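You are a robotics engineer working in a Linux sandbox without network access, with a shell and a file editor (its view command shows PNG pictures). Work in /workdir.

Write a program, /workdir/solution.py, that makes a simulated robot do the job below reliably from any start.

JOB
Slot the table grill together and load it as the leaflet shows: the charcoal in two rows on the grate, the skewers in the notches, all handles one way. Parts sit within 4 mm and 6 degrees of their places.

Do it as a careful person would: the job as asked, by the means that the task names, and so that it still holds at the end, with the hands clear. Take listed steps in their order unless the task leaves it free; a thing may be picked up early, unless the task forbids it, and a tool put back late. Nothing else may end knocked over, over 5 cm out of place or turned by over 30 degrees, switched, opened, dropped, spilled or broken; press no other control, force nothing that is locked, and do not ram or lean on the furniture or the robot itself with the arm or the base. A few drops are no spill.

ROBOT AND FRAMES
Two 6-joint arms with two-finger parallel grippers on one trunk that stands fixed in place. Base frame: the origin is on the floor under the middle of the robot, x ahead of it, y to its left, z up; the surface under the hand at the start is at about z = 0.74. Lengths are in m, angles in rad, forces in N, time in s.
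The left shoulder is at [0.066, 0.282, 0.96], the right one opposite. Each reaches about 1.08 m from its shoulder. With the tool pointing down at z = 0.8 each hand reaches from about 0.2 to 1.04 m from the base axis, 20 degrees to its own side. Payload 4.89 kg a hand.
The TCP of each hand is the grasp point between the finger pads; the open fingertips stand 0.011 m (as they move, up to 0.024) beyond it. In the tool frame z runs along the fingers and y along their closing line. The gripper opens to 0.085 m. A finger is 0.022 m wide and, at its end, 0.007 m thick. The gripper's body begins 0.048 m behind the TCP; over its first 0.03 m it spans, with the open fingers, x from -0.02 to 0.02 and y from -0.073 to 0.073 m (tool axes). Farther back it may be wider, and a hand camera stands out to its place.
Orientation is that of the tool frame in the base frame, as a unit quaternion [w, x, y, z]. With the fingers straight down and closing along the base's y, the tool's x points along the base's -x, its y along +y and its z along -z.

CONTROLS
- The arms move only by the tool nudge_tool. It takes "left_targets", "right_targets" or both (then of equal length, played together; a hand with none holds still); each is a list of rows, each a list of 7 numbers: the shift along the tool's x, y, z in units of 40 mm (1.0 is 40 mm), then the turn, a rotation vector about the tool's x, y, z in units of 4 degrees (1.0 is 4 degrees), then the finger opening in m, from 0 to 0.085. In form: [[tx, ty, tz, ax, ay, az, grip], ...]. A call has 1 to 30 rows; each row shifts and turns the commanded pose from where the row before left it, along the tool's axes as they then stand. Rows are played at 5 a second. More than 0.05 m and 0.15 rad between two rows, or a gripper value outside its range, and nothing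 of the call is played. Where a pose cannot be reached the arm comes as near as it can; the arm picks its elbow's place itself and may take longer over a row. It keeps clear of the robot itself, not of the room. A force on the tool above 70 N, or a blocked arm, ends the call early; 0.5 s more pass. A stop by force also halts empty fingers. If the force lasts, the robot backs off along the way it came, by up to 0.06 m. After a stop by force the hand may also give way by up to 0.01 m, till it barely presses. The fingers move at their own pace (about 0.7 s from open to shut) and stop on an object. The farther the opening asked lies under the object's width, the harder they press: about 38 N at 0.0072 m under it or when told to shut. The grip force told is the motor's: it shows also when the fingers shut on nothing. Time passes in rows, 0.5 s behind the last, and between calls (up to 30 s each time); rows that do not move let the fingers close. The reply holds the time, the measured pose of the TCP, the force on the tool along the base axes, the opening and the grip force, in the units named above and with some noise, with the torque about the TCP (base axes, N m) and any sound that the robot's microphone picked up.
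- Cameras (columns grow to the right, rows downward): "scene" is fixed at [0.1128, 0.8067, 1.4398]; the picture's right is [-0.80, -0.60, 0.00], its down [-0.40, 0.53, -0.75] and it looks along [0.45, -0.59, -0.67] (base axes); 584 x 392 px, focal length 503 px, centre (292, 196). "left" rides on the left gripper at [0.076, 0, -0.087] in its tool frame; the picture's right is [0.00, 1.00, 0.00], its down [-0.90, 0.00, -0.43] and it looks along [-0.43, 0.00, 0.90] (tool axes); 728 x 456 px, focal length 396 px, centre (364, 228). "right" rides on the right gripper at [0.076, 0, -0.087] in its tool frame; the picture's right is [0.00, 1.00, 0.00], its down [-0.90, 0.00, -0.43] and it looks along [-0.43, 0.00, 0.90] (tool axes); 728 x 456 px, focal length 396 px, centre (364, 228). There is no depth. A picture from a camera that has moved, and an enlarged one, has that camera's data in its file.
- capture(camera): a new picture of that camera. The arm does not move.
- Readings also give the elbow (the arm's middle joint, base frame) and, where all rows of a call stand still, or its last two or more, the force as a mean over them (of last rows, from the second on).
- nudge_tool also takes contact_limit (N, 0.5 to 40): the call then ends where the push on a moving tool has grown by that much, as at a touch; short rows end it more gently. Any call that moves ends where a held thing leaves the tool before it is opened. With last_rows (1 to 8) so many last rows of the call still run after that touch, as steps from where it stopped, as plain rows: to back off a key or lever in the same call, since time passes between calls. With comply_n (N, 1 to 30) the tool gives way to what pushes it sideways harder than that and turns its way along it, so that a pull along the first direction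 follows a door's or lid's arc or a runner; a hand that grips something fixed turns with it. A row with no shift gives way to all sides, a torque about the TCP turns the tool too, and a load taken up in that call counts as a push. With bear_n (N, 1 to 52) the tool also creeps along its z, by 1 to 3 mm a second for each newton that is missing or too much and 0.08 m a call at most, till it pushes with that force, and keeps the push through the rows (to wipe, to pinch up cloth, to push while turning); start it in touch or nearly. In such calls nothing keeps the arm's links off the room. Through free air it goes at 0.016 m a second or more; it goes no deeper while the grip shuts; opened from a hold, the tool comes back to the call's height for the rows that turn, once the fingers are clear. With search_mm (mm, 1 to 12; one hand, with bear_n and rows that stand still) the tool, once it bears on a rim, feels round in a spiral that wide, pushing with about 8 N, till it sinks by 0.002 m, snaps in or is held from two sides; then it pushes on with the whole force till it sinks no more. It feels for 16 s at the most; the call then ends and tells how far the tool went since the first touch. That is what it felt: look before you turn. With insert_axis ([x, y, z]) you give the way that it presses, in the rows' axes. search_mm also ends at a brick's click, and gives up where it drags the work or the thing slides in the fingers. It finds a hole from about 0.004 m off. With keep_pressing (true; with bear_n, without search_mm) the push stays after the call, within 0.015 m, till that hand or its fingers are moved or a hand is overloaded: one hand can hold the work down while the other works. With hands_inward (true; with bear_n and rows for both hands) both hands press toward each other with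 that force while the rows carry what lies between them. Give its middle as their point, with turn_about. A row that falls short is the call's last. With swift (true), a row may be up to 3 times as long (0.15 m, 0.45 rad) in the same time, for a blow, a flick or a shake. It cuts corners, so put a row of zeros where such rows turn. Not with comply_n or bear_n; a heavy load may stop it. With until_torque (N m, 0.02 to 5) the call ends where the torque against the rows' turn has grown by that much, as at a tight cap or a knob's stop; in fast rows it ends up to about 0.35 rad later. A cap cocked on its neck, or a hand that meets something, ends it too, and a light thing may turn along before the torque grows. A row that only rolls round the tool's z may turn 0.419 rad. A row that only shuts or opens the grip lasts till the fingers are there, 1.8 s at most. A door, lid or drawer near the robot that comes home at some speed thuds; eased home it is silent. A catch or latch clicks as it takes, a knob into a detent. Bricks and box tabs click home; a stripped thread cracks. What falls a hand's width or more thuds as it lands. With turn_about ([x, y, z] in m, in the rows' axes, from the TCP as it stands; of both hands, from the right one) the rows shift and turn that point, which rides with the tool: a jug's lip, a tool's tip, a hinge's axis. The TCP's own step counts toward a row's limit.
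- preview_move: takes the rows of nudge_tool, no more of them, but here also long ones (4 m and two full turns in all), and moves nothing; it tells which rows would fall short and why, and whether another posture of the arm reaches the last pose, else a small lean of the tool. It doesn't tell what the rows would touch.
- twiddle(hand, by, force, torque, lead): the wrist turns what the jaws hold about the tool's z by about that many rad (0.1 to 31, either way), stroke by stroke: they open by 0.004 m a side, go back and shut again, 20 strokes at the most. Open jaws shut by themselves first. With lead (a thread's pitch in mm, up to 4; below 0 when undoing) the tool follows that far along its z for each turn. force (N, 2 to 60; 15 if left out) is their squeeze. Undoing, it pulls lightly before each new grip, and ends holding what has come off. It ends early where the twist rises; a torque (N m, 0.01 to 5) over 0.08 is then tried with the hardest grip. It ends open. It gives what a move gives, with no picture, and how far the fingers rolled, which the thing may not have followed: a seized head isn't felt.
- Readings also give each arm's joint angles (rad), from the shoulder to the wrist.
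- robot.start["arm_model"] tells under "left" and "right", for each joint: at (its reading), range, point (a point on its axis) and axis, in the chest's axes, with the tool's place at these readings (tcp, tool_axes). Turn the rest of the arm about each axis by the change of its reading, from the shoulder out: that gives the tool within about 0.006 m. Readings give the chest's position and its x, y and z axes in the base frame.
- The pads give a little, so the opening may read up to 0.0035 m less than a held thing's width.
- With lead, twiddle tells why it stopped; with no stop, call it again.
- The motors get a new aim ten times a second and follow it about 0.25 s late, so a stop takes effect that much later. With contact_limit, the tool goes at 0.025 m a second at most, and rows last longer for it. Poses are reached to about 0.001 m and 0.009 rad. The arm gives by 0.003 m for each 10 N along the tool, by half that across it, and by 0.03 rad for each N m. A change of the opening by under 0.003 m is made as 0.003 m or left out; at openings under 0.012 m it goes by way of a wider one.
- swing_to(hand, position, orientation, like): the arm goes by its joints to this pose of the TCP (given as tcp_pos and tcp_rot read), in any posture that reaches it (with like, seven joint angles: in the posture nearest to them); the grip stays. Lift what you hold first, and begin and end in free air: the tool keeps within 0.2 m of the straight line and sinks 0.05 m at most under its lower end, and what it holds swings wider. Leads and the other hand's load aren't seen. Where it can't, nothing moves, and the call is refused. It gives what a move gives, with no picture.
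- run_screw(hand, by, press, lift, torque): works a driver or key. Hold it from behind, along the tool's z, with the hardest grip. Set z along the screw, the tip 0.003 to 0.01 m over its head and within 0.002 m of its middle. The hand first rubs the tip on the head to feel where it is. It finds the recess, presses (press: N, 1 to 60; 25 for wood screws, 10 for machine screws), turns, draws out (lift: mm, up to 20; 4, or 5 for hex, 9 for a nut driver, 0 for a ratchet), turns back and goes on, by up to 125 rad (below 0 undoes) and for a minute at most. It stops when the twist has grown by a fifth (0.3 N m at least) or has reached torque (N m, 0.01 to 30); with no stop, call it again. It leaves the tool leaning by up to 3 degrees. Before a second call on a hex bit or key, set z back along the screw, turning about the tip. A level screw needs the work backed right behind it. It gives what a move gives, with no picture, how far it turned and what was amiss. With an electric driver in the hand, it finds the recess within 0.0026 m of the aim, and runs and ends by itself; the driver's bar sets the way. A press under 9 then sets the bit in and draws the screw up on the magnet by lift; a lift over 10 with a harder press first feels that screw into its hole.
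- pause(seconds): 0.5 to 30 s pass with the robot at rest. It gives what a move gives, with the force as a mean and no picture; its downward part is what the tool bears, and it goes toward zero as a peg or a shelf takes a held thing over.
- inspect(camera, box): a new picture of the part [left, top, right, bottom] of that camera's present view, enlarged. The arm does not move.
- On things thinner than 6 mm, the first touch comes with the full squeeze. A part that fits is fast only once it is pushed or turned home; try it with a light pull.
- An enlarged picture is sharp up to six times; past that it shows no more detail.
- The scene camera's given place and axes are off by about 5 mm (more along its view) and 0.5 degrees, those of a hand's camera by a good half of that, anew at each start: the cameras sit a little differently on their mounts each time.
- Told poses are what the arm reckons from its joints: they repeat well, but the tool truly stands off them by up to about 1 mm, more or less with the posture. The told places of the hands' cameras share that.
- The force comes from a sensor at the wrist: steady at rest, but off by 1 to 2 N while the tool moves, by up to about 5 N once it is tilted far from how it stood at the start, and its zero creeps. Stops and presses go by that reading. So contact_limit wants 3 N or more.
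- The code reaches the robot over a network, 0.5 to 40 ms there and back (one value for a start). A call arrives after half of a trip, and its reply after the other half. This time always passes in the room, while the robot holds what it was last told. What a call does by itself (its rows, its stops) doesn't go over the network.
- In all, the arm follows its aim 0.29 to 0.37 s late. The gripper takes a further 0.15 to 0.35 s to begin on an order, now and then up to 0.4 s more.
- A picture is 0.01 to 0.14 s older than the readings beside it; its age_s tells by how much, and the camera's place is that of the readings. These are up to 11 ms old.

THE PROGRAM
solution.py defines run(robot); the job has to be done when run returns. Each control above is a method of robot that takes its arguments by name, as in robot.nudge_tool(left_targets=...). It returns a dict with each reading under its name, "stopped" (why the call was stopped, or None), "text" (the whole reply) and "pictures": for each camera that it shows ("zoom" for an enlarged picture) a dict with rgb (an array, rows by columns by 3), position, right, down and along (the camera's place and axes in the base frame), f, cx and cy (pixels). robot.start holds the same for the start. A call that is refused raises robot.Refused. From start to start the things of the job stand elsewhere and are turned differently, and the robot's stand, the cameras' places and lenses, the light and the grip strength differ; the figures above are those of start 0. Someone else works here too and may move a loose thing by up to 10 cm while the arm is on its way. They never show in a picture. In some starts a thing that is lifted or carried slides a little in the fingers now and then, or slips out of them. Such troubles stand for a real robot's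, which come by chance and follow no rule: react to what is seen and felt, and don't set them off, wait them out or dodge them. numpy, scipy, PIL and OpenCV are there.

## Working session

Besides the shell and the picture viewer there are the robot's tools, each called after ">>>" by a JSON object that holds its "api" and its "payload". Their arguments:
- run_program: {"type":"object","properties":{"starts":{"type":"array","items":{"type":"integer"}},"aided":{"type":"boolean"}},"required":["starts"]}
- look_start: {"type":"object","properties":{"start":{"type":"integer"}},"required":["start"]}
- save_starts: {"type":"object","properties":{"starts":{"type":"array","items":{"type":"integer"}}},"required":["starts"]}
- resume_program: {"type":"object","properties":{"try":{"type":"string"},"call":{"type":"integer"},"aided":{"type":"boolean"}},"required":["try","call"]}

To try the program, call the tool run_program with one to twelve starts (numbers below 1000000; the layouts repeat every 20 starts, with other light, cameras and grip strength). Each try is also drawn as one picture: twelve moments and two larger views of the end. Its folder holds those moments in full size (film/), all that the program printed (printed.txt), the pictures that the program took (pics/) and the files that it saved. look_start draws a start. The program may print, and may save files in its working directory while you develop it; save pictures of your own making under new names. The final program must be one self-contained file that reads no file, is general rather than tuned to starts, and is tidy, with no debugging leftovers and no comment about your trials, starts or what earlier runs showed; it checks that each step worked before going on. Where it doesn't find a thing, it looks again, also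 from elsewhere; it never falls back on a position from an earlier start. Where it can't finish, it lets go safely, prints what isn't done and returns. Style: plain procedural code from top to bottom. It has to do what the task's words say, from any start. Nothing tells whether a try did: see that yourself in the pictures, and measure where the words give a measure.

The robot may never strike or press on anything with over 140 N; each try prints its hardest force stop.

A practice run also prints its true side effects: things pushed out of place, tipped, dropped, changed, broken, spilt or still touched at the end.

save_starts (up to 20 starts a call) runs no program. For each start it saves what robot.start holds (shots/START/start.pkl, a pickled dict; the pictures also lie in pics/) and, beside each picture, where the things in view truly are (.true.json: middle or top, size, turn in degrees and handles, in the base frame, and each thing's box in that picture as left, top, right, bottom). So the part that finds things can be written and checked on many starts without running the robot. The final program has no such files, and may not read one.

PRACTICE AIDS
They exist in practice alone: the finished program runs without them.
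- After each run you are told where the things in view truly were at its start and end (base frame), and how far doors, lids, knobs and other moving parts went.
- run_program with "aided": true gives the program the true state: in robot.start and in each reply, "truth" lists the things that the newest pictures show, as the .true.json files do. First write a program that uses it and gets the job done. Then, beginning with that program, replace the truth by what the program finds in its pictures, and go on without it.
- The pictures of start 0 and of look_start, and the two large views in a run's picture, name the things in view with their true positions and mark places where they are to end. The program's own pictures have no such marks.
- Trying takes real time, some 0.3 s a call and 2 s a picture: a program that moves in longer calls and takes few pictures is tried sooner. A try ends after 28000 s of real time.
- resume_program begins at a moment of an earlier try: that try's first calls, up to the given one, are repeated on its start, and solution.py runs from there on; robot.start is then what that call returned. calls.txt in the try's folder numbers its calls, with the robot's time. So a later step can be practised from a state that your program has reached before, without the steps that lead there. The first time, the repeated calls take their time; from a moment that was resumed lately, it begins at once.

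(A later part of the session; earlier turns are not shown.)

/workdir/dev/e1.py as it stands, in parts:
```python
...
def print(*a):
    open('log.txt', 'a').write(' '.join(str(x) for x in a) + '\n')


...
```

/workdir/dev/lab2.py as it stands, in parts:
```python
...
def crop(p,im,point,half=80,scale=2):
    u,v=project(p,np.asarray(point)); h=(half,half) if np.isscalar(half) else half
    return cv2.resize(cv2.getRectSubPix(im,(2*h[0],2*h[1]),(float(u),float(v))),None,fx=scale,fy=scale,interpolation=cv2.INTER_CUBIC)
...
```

View /workdir/runs/023_start400/film.png

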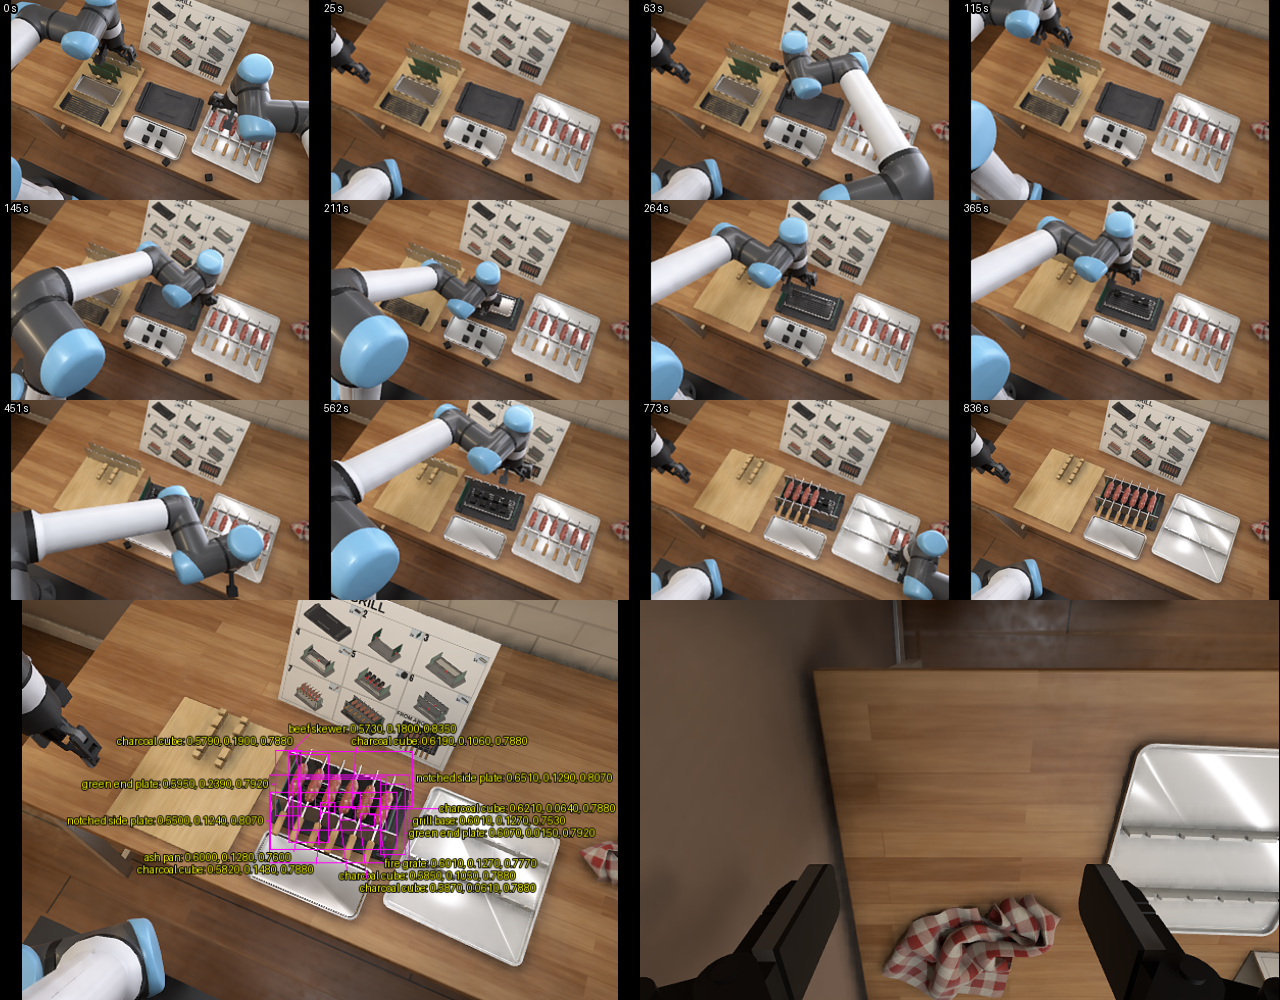

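```bash
cd /workdir && cat > tmp/m023.txt <<'E'
400 B 601 127 753 -87|E 607 15 792 -177|S 651 129 807 93|E 595 239 792 -177|S 550 124 807 93|P 600 128 760 93|G 601 127 777 93|C 582 148 788 -87|C 615 192 788 -177|C 619 106 788 -87|C 579 190 788 94|C 585 105 788 -87|C 621 64 788 -177|C 616 150 788 -87|C 587 61 788 -177|K 573 180 835 -87
401 B 609 -13 753 -92|E 613 99 792 -2|S 559 -11 807 -92|E 605 -125 792 -2|S 659 -14 807 -92|P 609 -13 760 88|G 609 -12 777 -92|C 593 51 788 -2|C 628 7 788 -92|C 629 50 788 -2|C 592 9 788 178|C 590 -33 788 178|C 589 -75 788 -91|C 626 -36 788 -92|C 626 -78 788 -2|K 589 77 835 -92
402 B 659 130 753 -90|E 659 242 792 -180|S 608 130 807 -90|E 659 18 792 -180|S 709 130 807 90|P 658 131 760 -90|G 657 130 777 90|C 642 152 788 90|C 676 109 788 -90|C 677 67 788 -180|C 641 65 788 89|C 641 194 788 1|C 676 152 788 -90|C 677 194 788 -180|C 641 108 788 0|K 634 77 835 -90
403 B 611 -16 753 -85|E 620 -128 792 4|S 561 -20 807 -85|E 601 95 792 5|S 661 -13 807 -85|P 611 -17 760 -86|G 610 -17 777 95|C 592 3 788 5|C 627 8 788 -85|C 635 -79 788 -175|C 630 -36 788 -86|C 595 -40 788 -85|C 599 -81 788 -85|C 624 51 788 -175|C 589 46 788 96|K 579 71 835 -85
404 B 603 -29 753 -91|E 605 83 792 -1|S 553 -28 807 89|E 601 -141 792 -1|S 653 -30 807 89|P 602 -30 760 89|G 603 -30 777 89|C 584 -52 788 179|C 620 -51 788 -91|C 621 36 788 0|C 585 -93 788 90|C 585 -8 788 -91|C 621 -7 788 -91|C 620 -94 788 -1|C 585 35 788 -91|K 579 61 835 -91
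405 B 765 86 753 -88|E 760 198 792 -178|S 715 84 807 92|E 768 -26 792 -178|S 815 87 807 92|P 764 85 760 92|G 765 87 777 92|C 745 150 788 2|C 785 22 788 -178|C 780 151 788 -178|C 746 108 788 -88|C 781 108 788 92|C 750 22 788 -88|C 784 64 788 -88|C 748 64 788 -88|K 738 139 835 -88
406 B 609 -20 753 -90|E 609 -132 792 0|S 559 -19 807 90|E 609 92 792 0|S 660 -20 807 -90|P 609 -19 760 90|G 608 -20 777 -90|C 591 44 788 -88|C 626 3 788 -90|C 627 45 788 -180|C 590 -41 788 -89|C 626 -41 788 0|C 591 2 788 -90|C 627 -84 788 180|C 591 -84 788 -90|K 585 71 835 -90
407 B 722 -21 753 -98|E 707 -132 792 172|S 673 -15 807 -97|E 737 90 792 172|S 772 -28 807 -98|P 722 -21 760 83|G 722 -22 777 -98|C 708 1 788 -98|C 749 41 788 -7|C 737 -46 788 -98|C 732 -89 788 171|C 702 -41 788 81|C 697 -82 788 -97|C 743 -1 788 -8|C 713 44 788 172|K 710 71 835 -98
408 B 661 25 753 -91|E 662 137 792 179|S 711 24 807 -91|E 659 -87 792 179|S 611 25 807 -91|P 661 24 760 89|G 662 25 777 -91|C 679 47 788 -1|C 678 2 788 -90|C 679 90 788 1|C 678 -40 788 -1|C 644 89 788 -1|C 642 -39 788 -90|C 644 4 788 -90|C 644 47 788 89|K 635 -65 835 89
409 B 610 -17 753 -92|E 614 95 792 -2|S 561 -16 807 88|E 607 -129 792 -2|S 661 -19 807 88|P 610 -18 760 88|G 610 -17 777 88|C 594 47 788 178|C 627 -39 788 -92|C 632 47 788 0|C 592 -38 788 -92|C 593 5 788 -2|C 628 4 788 -91|C 626 -83 788 -2|C 591 -81 788 178|K 588 74 835 -92
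410 B 659 -20 753 -90|E 658 92 792 0|S 608 -20 807 90|E 658 -132 792 0|S 709 -21 807 90|P 658 -19 760 -90|G 659 -18 777 90|C 641 -41 788 -90|C 676 2 788 -90|C 677 45 788 180|C 641 1 788 -90|C 677 -85 788 -90|C 640 -84 788 -90|C 676 -41 788 -90|C 641 45 788 -180|K 633 70 835 -90
411 B 762 -33 753 -89|E 761 79 792 -179|S 712 -34 807 90|E 762 -145 792 -179|S 812 -32 807 90|P 760 -33 760 -90|G 761 -34 777 90|C 743 32 788 -180|C 780 -55 788 -90|C 780 -98 788 180|C 743 -12 788 -179|C 744 -96 788 -179|C 779 -10 788 -90|C 779 31 788 -180|C 743 -55 788 0|K 736 57 835 -90
E
cat > tmp/meas.py <<'E'
import sys, numpy as np
G={'E':[(0,s*112,792) for s in(-1,1)],'S':[(s*50,0,807) for s in(-1,1)],'P':[(0,0,760)],'G':[(0,0,777)],
   'C':[(s*18,y,788) for s in(-1,1) for y in(-64.5,-21.5,21.5,64.5)],'K':[(-24,y,835) for y in range(-90,91,36)]}
for line in open(sys.argv[1]):
    n,rest=line.split(' ',1); it=[(p.split()[0],np.array(p.split()[1:],float)) for p in rest.split('|')]
    b=it[0][1]; a=np.radians(b[3]+90); R=np.array([[np.cos(a),np.sin(a)],[-np.sin(a),np.cos(a)]]); out=[]
    for k in G:
        e=[];t=[];used=set()
        for kk,v in it:
            if kk!=k: continue
            c=np.r_[R@(v[:2]-b[:2]),v[2]]; d=[np.linalg.norm(c-g) for g in G[k]]; used.add(int(np.argmin(d))); e.append(min(d)); t.append(abs((v[3]-b[3]+45)%90-45))
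        out.append('%s%d %.1fmm/%d°'%(k,len(used),max(e),max(t)))
    print(n,'  '.join(out))
E
python tmp/meas.py tmp/m023.txt
python - <<'E'
from PIL import Image, ImageDraw
import glob
ims=[]
for d in sorted(glob.glob('/workdir/runs/023_*')):
    f=sorted(glob.glob(d+'/film/*.png'))[-1]; im=Image.open(f).convert('RGB'); ImageDraw.Draw(im).text((5,5),d[-3:],fill='yellow'); ims.append(im)
print(ims[0].size)
w,h=ims[0].size
S=Image.new('RGB',(w*3,h*4))
for i,im in enumerate(ims): S.paste(im,((i%3)*w,(i//3)*h))
S.save('/workdir/tmp/end023.png')
E
ls runs/023_start400/pics | tail -8
```

```text
400 E2 0.2mm/0°  S2 1.1mm/0°  P1 1.4mm/0°  G1 0.0mm/0°  C8 1.9mm/1°  K1 1.3mm/0°
401 E2 0.1mm/0°  S2 0.7mm/0°  P1 0.0mm/0°  G1 1.0mm/0°  C8 1.8mm/1°  K1 1.2mm/0°
402 E2 0.0mm/0°  S2 1.0mm/0°  P1 1.4mm/0°  G1 2.0mm/0°  C8 1.5mm/1°  K1 1.4mm/0°
403 E2 0.9mm/1°  S2 1.4mm/0°  P1 1.0mm/1°  G1 1.4mm/0°  C8 1.7mm/1°  K1 0.6mm/0°
404 E2 0.0mm/0°  S2 0.1mm/0°  P1 1.4mm/0°  G1 1.0mm/0°  C8 1.9mm/1°  K1 1.6mm/0°
405 E2 1.1mm/0°  S2 0.7mm/0°  P1 1.4mm/0°  G1 1.0mm/0°  C8 1.3mm/0°  K1 1.1mm/0°
406 E2 0.0mm/0°  S2 1.0mm/0°  P1 1.0mm/0°  G1 1.0mm/0°  C8 1.8mm/2°  K1 1.0mm/0°
407 E2 0.6mm/0°  S2 1.1mm/1°  P1 0.0mm/1°  G1 1.0mm/0°  C8 2.0mm/1°  K1 0.9mm/0°
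408 E2 1.0mm/0°  S2 0.9mm/0°  P1 1.0mm/0°  G1 1.0mm/0°  C8 1.4mm/2°  K1 0.6mm/0°
409 E2 0.9mm/0°  S2 1.2mm/0°  P1 1.0mm/0°  G1 0.0mm/0°  C8 1.8mm/2°  K1 1.2mm/0°
410 E2 1.0mm/0°  S2 1.0mm/0°  P1 1.4mm/0°  G1 2.0mm/0°  C8 1.1mm/0°  K1 2.0mm/0°
411 E2 2.0mm/0°  S2 0.1mm/1°  P1 2.0mm/1°  G1 1.4mm/1°  C8 2.1mm/1°  K1 0.6mm/1°
(640, 400)
501_right.json
501_right.png
503_right.json
503_right.png
509_right.json
509_right.png
511_right.json
511_right.png
```

View /workdir/tmp/end023.png

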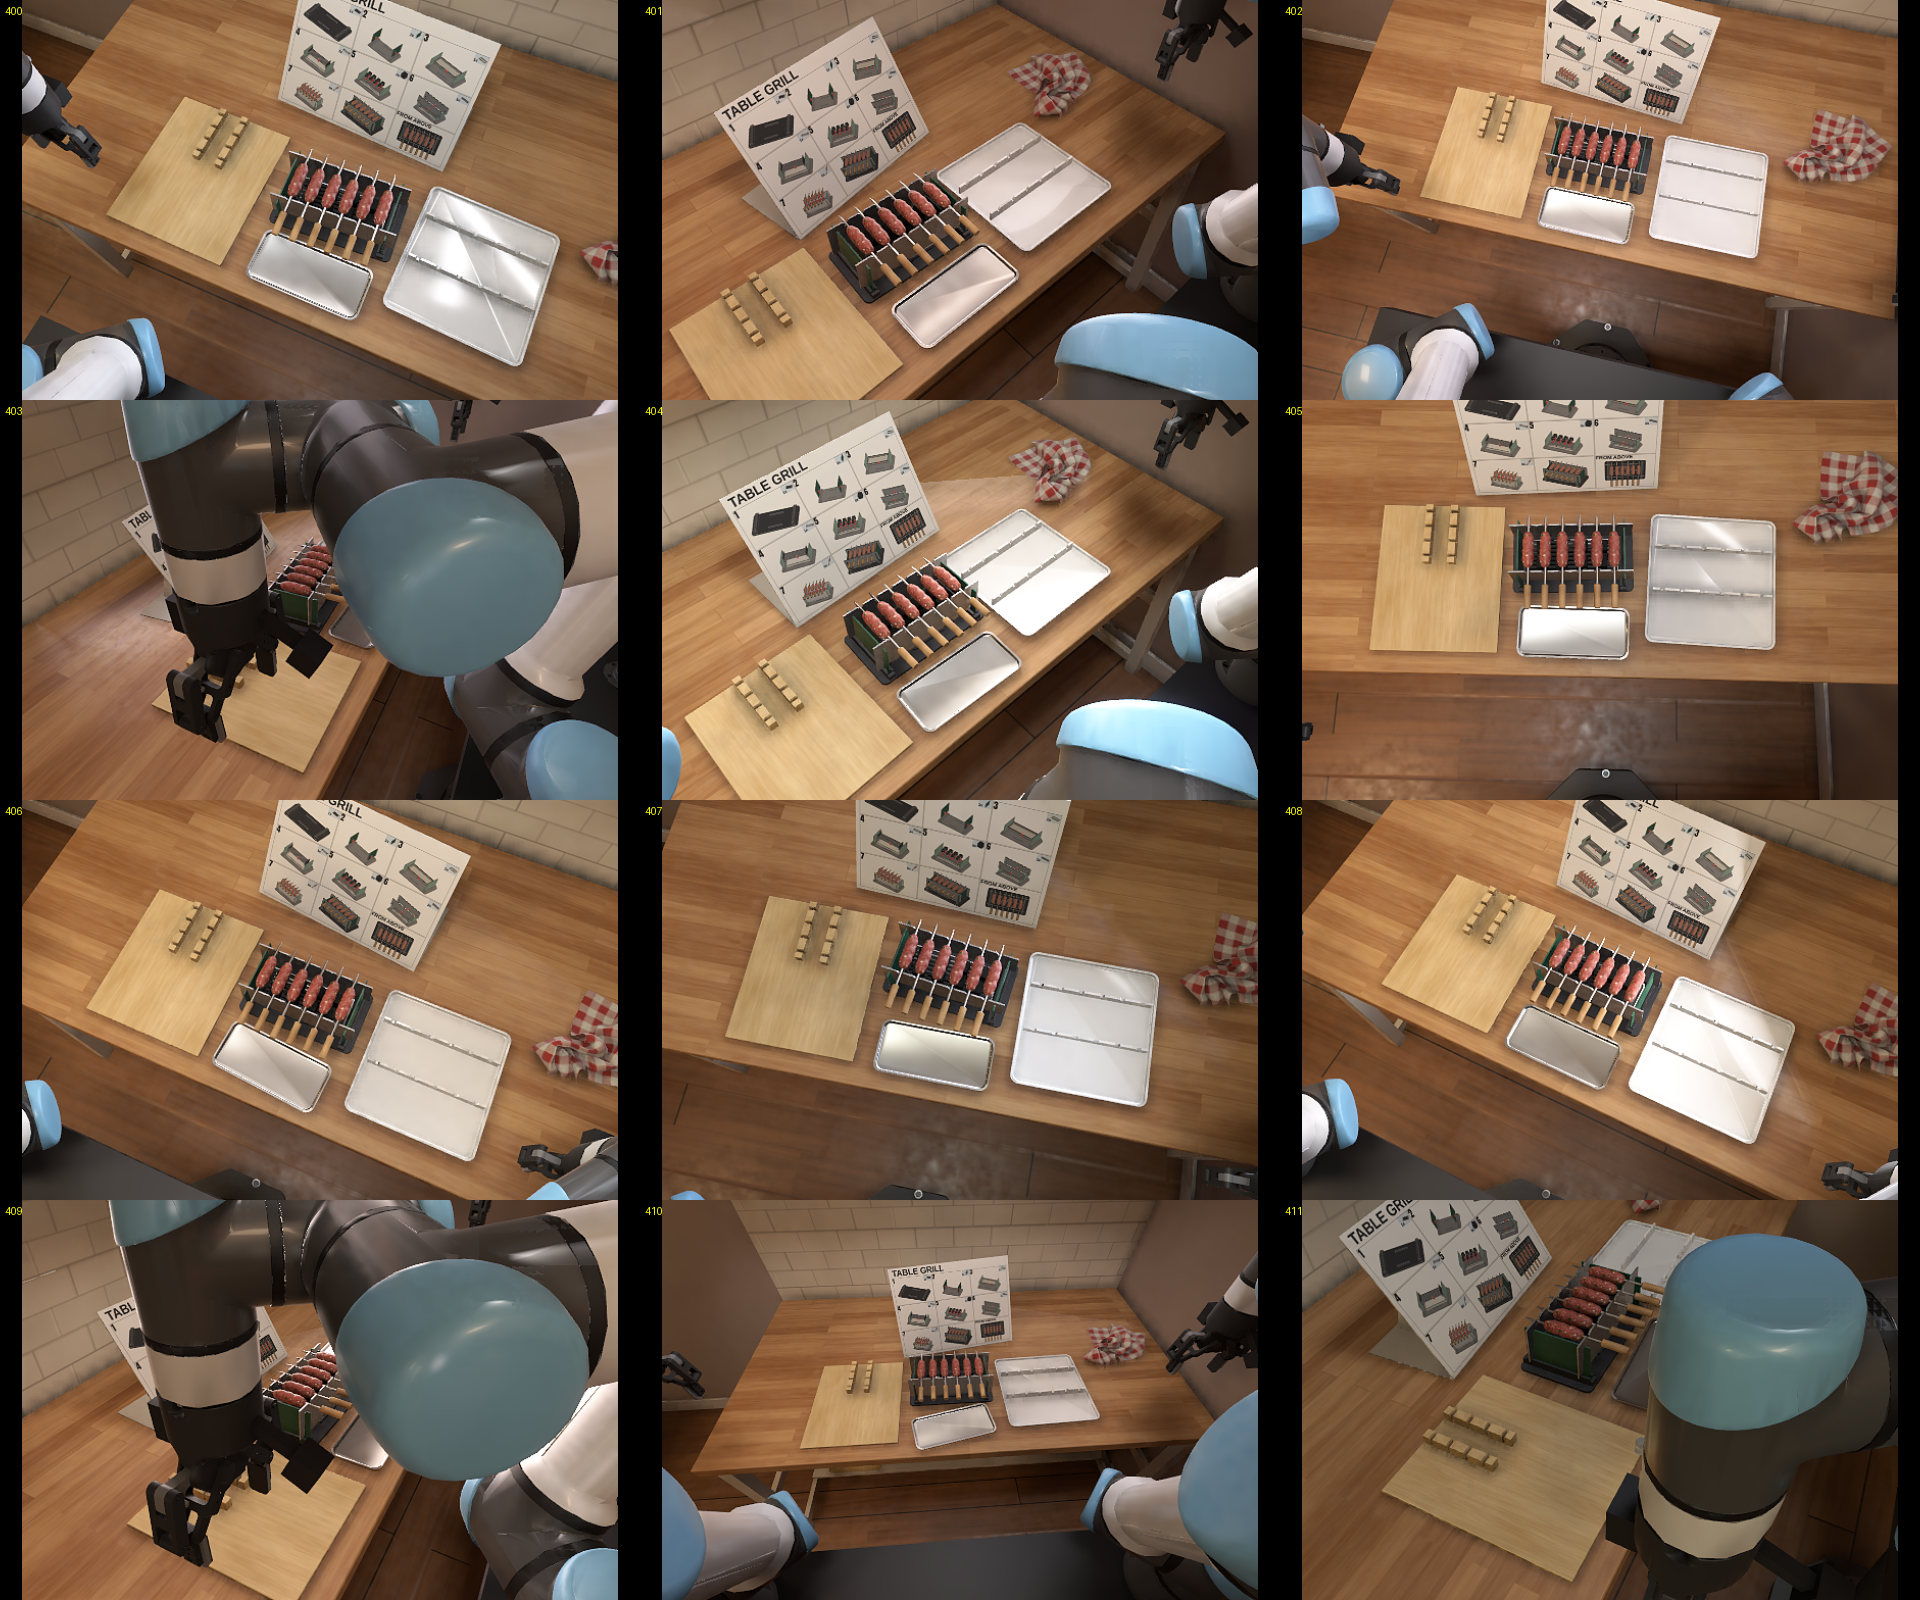

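```bash
cd /workdir && python - <<'E'
from PIL import Image, ImageDraw
import glob
ims=[]
for d in sorted(glob.glob('/workdir/runs/023_*')):
    fs=sorted(glob.glob(d+'/pics/*.png')); f=fs[-3]; im=Image.open(f).convert('RGB').resize((640,400)); ImageDraw.Draw(im).text((5,5),d[-3:]+' '+f.split('/')[-1],fill='yellow'); ims.append(im)
w,h=ims[0].size
S=Image.new('RGB',(w*3,h*4))
for i,im in enumerate(ims): S.paste(im,((i%3)*w,(i//3)*h))
S.save('/workdir/tmp/end023b.png')
E
sed -n '/^# -* the job/,$p' solution.py | head -260; cat src/80_job.py | head -5; cat runs/023_start403/pics/$(ls runs/023_start403/pics | grep json | tail -1)
```

```text
# ---------------------------------------------------------------- the job

# The leaflet's steps: each part and its place on the base (x away from the robot, y along the grill).
STEPS = [(kind, upright(x * MM, y * MM, z * MM, yaw * DEG)) for kind, x, y, z, yaw in (
    [("end plate", 0, y, 10, -90) for y in (-112, 112)]
    + [("ash pan", 0, 0, 10, 0), ("grate", 0, 0, 14, 0)]
    + [("cube", x, y, 36, 0) for x in (18, -18) for y in (-64.3, 64.3, -21.5, 21.5)]
    + [("side plate", x, 0, 30, 0) for x in (50, -50)]
    + [("skewer", 0, y, 95, 0) for y in (90, 54, 18, -18, -54, -90)])]


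def steps_left(job):
    return [number for number in range(len(STEPS)) if number not in job["placed"]]


def sight_on_grill(job, pictures, kind, place):
    """The part that the pictures show at or near a place on the grill, if any."""
    best, bar = None, LOOKS[kind]["trust"]
    for scale in (0.3, 1, 2.5):
        part = sight(job, pictures, kind, job["base"] @ place, np.array(LOOKS[kind]["placed"]) * scale)
        if part["rating"] > bar:
            best, bar = part, part["rating"] + 0.08
        if bar > LOOKS[kind]["trust"] + 0.2:
            break
    return best


def check_step(job, number, allowed):
    """Look at the grill from two sides and note whether the step is done. A part that sits wrongly becomes a lead.

    Cubes and skewers lie loose, so those placed before are checked again, and a lost one is sought among them.
    """
    kind, place = STEPS[number]
    x, y, z = middle_of(kind, place)[:3, 3]
    views = [tool_down(x - 0.02, y / 2 + aside * SIDES[job["hand"]], max(z + 0.18, 0.22)) for aside in (-0.05, 0.05)]
    pictures = [look_from(job, job["base"] @ view, carry(job["base"], (x, y, z))) for view in views]
    track_base(job, pictures, [(SHAPES[kind], job["base"] @ place)])
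    job["leads"] = [lead for lead in job["leads"] if not over_grill(job, lead["pose"][:3, 3])]
    others = [other for other, step in enumerate(STEPS) if step[0] == kind in ("cube", "skewer") and other != number]
    for other in [number] + others:
        due = job["placed"].pop(other, None) or other == number
        if due or number not in job["placed"]:
            part = sight_on_grill(job, pictures[::-1], *STEPS[other])
            limit = allowed if other == number else 1.0
            if part and due and misfit(kind, part["pose"], job["base"] @ STEPS[other][1]) < limit:
                job["placed"][other] = STEPS[other]
            elif part:
                job["leads"] = best_apart([dict(part, rating=1.0)] + job["leads"])


def do_step(job, number):
    """Bring a part to its place, with fresh tries where it slips or sits wrongly."""
    kind, place = STEPS[number]
    job["blocked"], allowed = [], 0.8
    for _ in range(10):
        part = find(job, kind, place)
        if part and pick(job, part, place):
            put(job, place)
        elif part and not over_grill(job, middle_of(kind, part["pose"])[:3, 3]):
            continue
        check_step(job, number, allowed)
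        if number in job["placed"]:
            return
        if not (part or likely_leads(job, kind)):
            raise RuntimeError(f"no loose {kind} is to be seen")
        allowed = min(1.0, allowed + 0.1)
    raise RuntimeError(f"the {kind} does not get into its place")


def build_grill(job):
    """Find the base and the parts, then work through the leaflet, always at its first step that is not done."""
    park(job)
    pictures = find_base(job)
    for hand in ("right", "left"):
        if not (calibrate(job, hand) or calibrate(job, hand)):
            raise RuntimeError(f"the {hand} camera does not make out the base")
    note_survey(job, pictures, COUNTS)
    for _ in range(len(STEPS) + 10):
        do_step(job, steps_left(job)[0])
        if not steps_left(job):
            return
    raise RuntimeError("the parts do not stay in their places")


def run(robot):
    job = {"robot": robot, "reading": robot.start, "hand": "left", "opening": dict.fromkeys(SIDES, WIDE),
           "mount": dict.fromkeys(SIDES, np.eye(4)), "base": None, "rack": None, "leads": [], "last seen": {},
           "placed": {}, "blocked": [], "held": None}
    try:
        build_grill(job)
        print("The grill is put together and loaded.")
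    except Exception as trouble:
        left = collections.Counter(STEPS[number][0] for number in steps_left(job))
        print(f"Stopped: {trouble}. Not in place:", ", ".join(f"{count} x {kind}" for kind, count in left.items()))
    try:
        if holding(job):
            lay_back(job)
        park(job)
    except (RuntimeError, robot.Refused) as trouble:
        print(f"The hand is not parked: {trouble}")


# ---------------------------------------------------------------- the job

# The leaflet's steps: each part and its place on the base (x away from the robot, y along the grill).
{"position": [0.4993, -0.1219, 1.1001], "right": [-0.0878, 0.9961, -0.0017], "down": [0.9006, 0.0801, 0.4271], "along": [0.4257, 0.0359, -0.9041], "f": 395.9, "cx": 364.0, "cy": 228.0, "age_s": 0.053}
```

View /workdir/tmp/end023b.png

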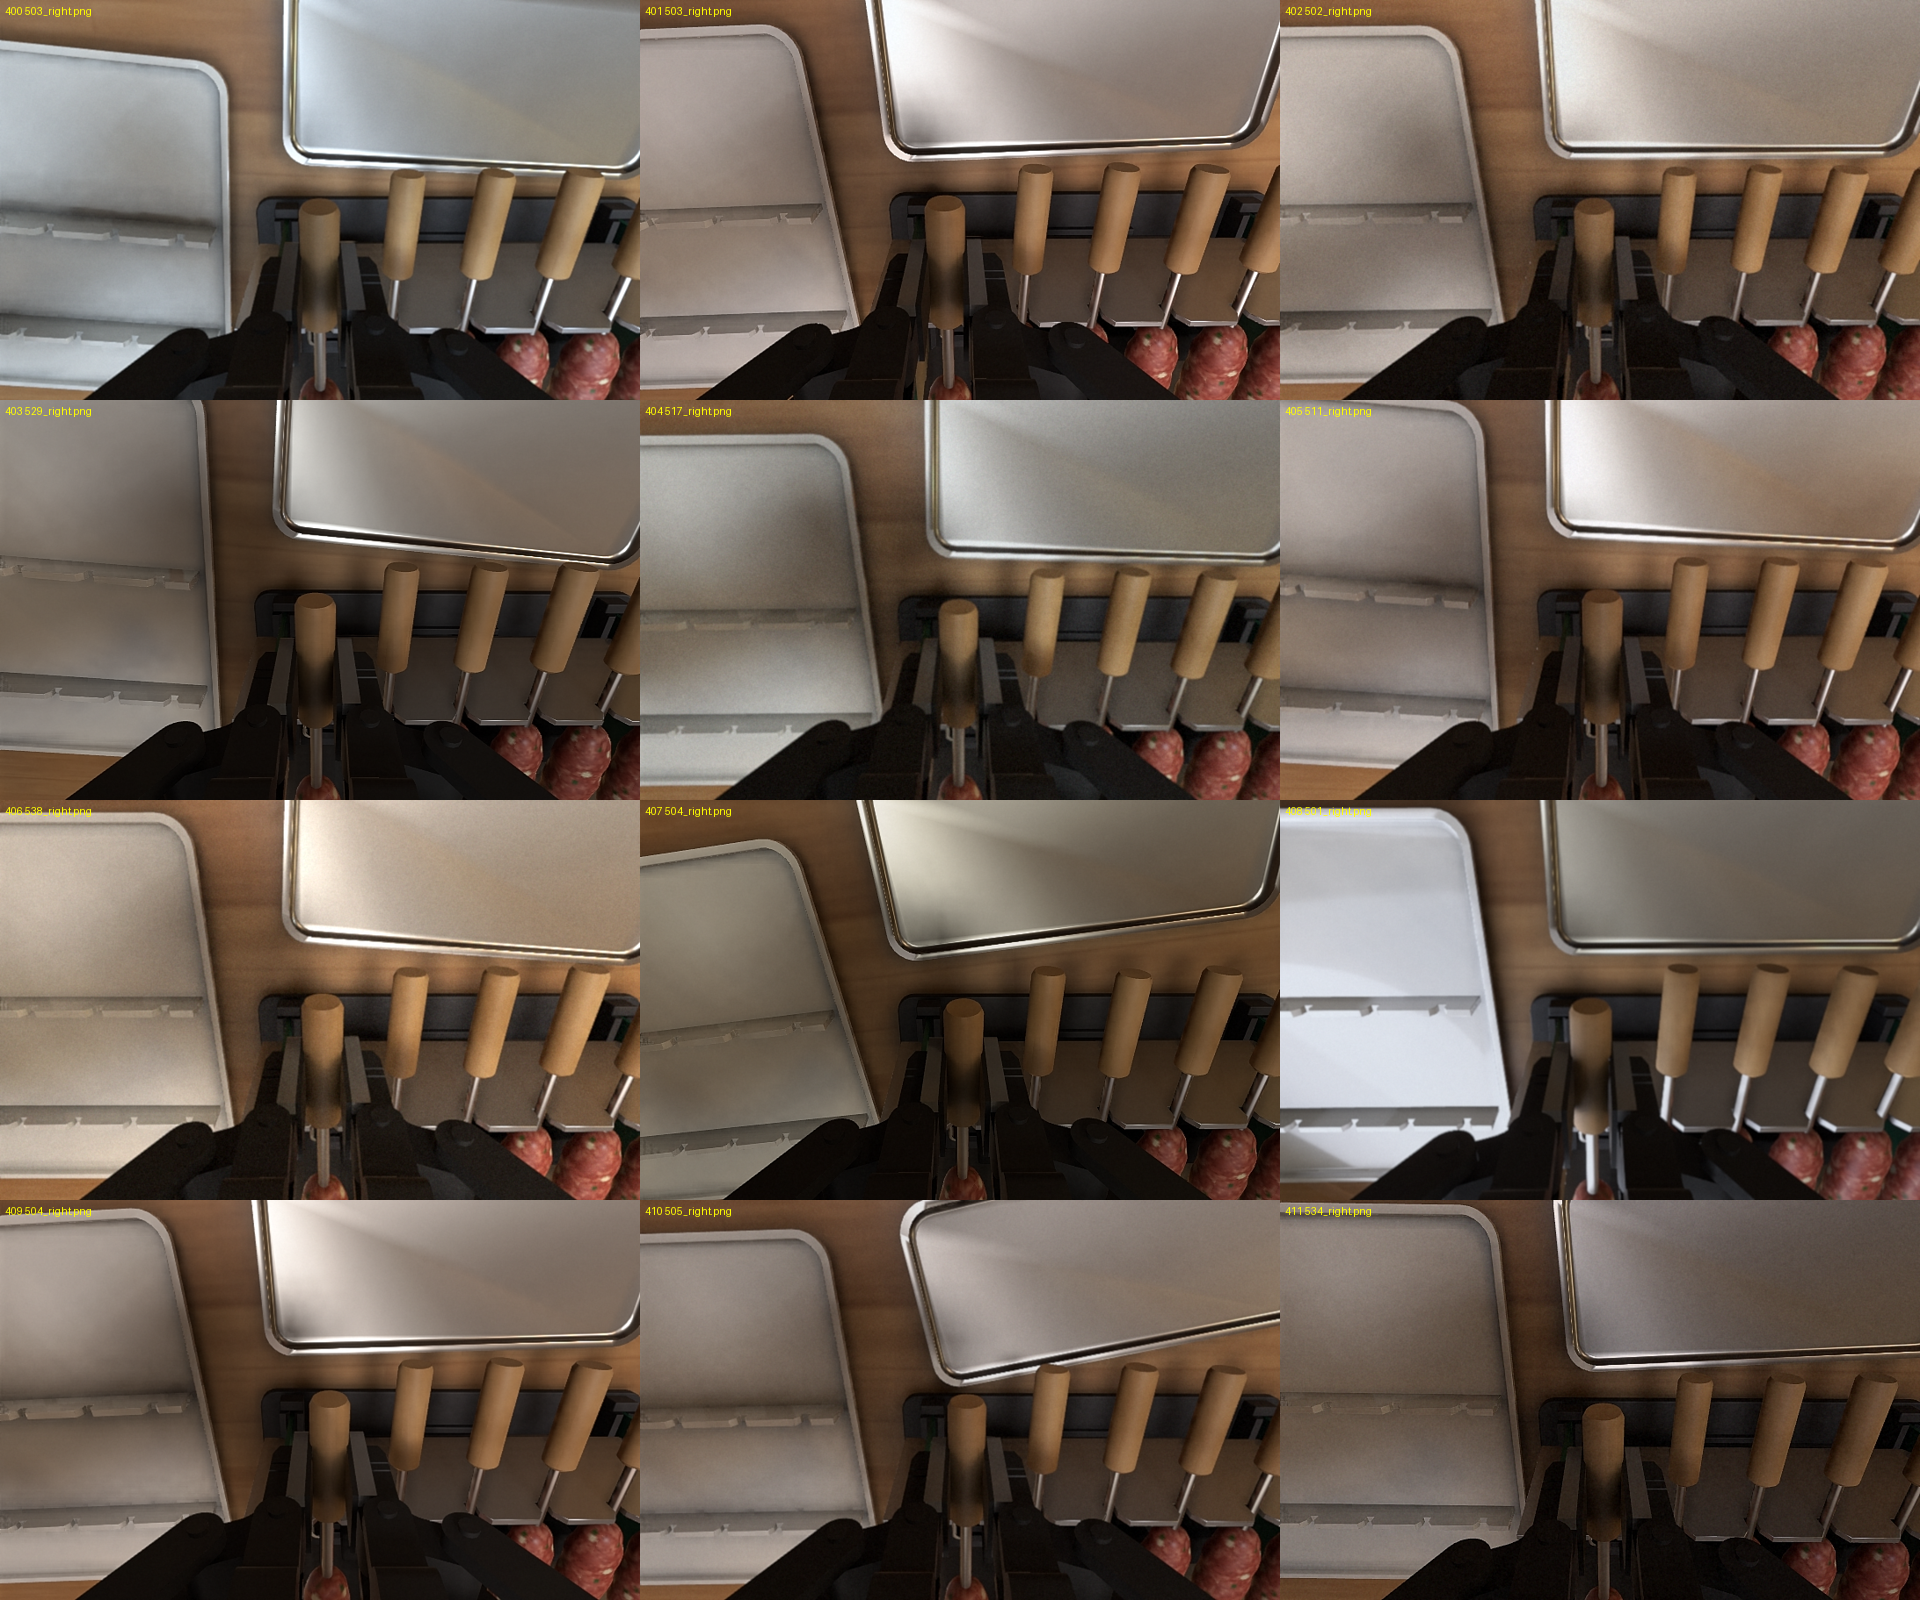

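```bash
cd /workdir && python - <<'E'
from PIL import Image, ImageDraw
import glob, json, numpy as np
ims=[]
for d in sorted(glob.glob('/workdir/runs/023_*')):
    fs=sorted(glob.glob(d+'/pics/*.png')); f=fs[-1]; im=Image.open(f).convert('RGB').crop((120,60,728,440)); ImageDraw.Draw(im).text((5,5),d[-3:]+' '+f.split('/')[-1],fill='yellow'); ims.append(im)
w,h=ims[0].size
S=Image.new('RGB',(w*3,h*4))
for i,im in enumerate(ims): S.paste(im,((i%3)*w,(i//3)*h))
S.save('/workdir/tmp/end023b.png')
for d in sorted(glob.glob('/workdir/runs/023_*')):
    fs=sorted(glob.glob(d+'/pics/*.json'))
    n=[int(f.split('/')[-1][:3]) for f in fs]
    print(d[-3:],len(fs),''.join(str(min(b-a,9)) for a,b in zip(n,n[1:])))
E
```

```text
400 141 00522322324232232252323432323299223892329722296322872228722286322772237722286222862228622377222772222726222272623227262222726222272622227262
401 141 00522322324232232243232523233299223892329722386232862328622377222862327722286222862427723286222862332626232262623226262322626232262622236262
402 141 00522322324232232252323432323299223892328723297232862328622377222862327722286222862327623287222772322726222362622236262223626222272622227262
403 147 00523223224232232243232523233299223893228732296322328623286223772228623277232862327632277232862229283762422627222262722226272222626232262622236262
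404 143 0052232232423223234323252323329389223892329732296232862328622377222862427722286222862237624277222862322726222362622236262223626222272622227262
405 144 00522322324232232252323523233299223892329722396322872237722377222862327722286222862237623287222222862422627222262722226272222627222262722226262
406 149 0052232232423223224323252323329923299222389222963228722377223772228623272862427722286222862228623376232872322627222263622226362222627222262722226263
407 141 00522322324232232243232523233299223892329722386232872237722287222862327722286223762427723286222862332626232262623226262322626223262622236262
408 141 00522322324232232243232523233299223892329722386232862328622377222862327722286222862327632277222862323626222362622236262223626222272622227262
409 141 00522322324232232243232523233299223892329722396322872228722286222862427722286223762327633286222862422626322262722226272222627222262632226262
410 141 00522322324232232243232523233299223892328723297232862328622377222862237632286232862237624287222962323626222362622236262223626222272622227262
411 150 00522322324232232252323523233299223892329326287223962328623286222872227722286232772227723286232962322222872322726222272622227262222726222263622226272
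```

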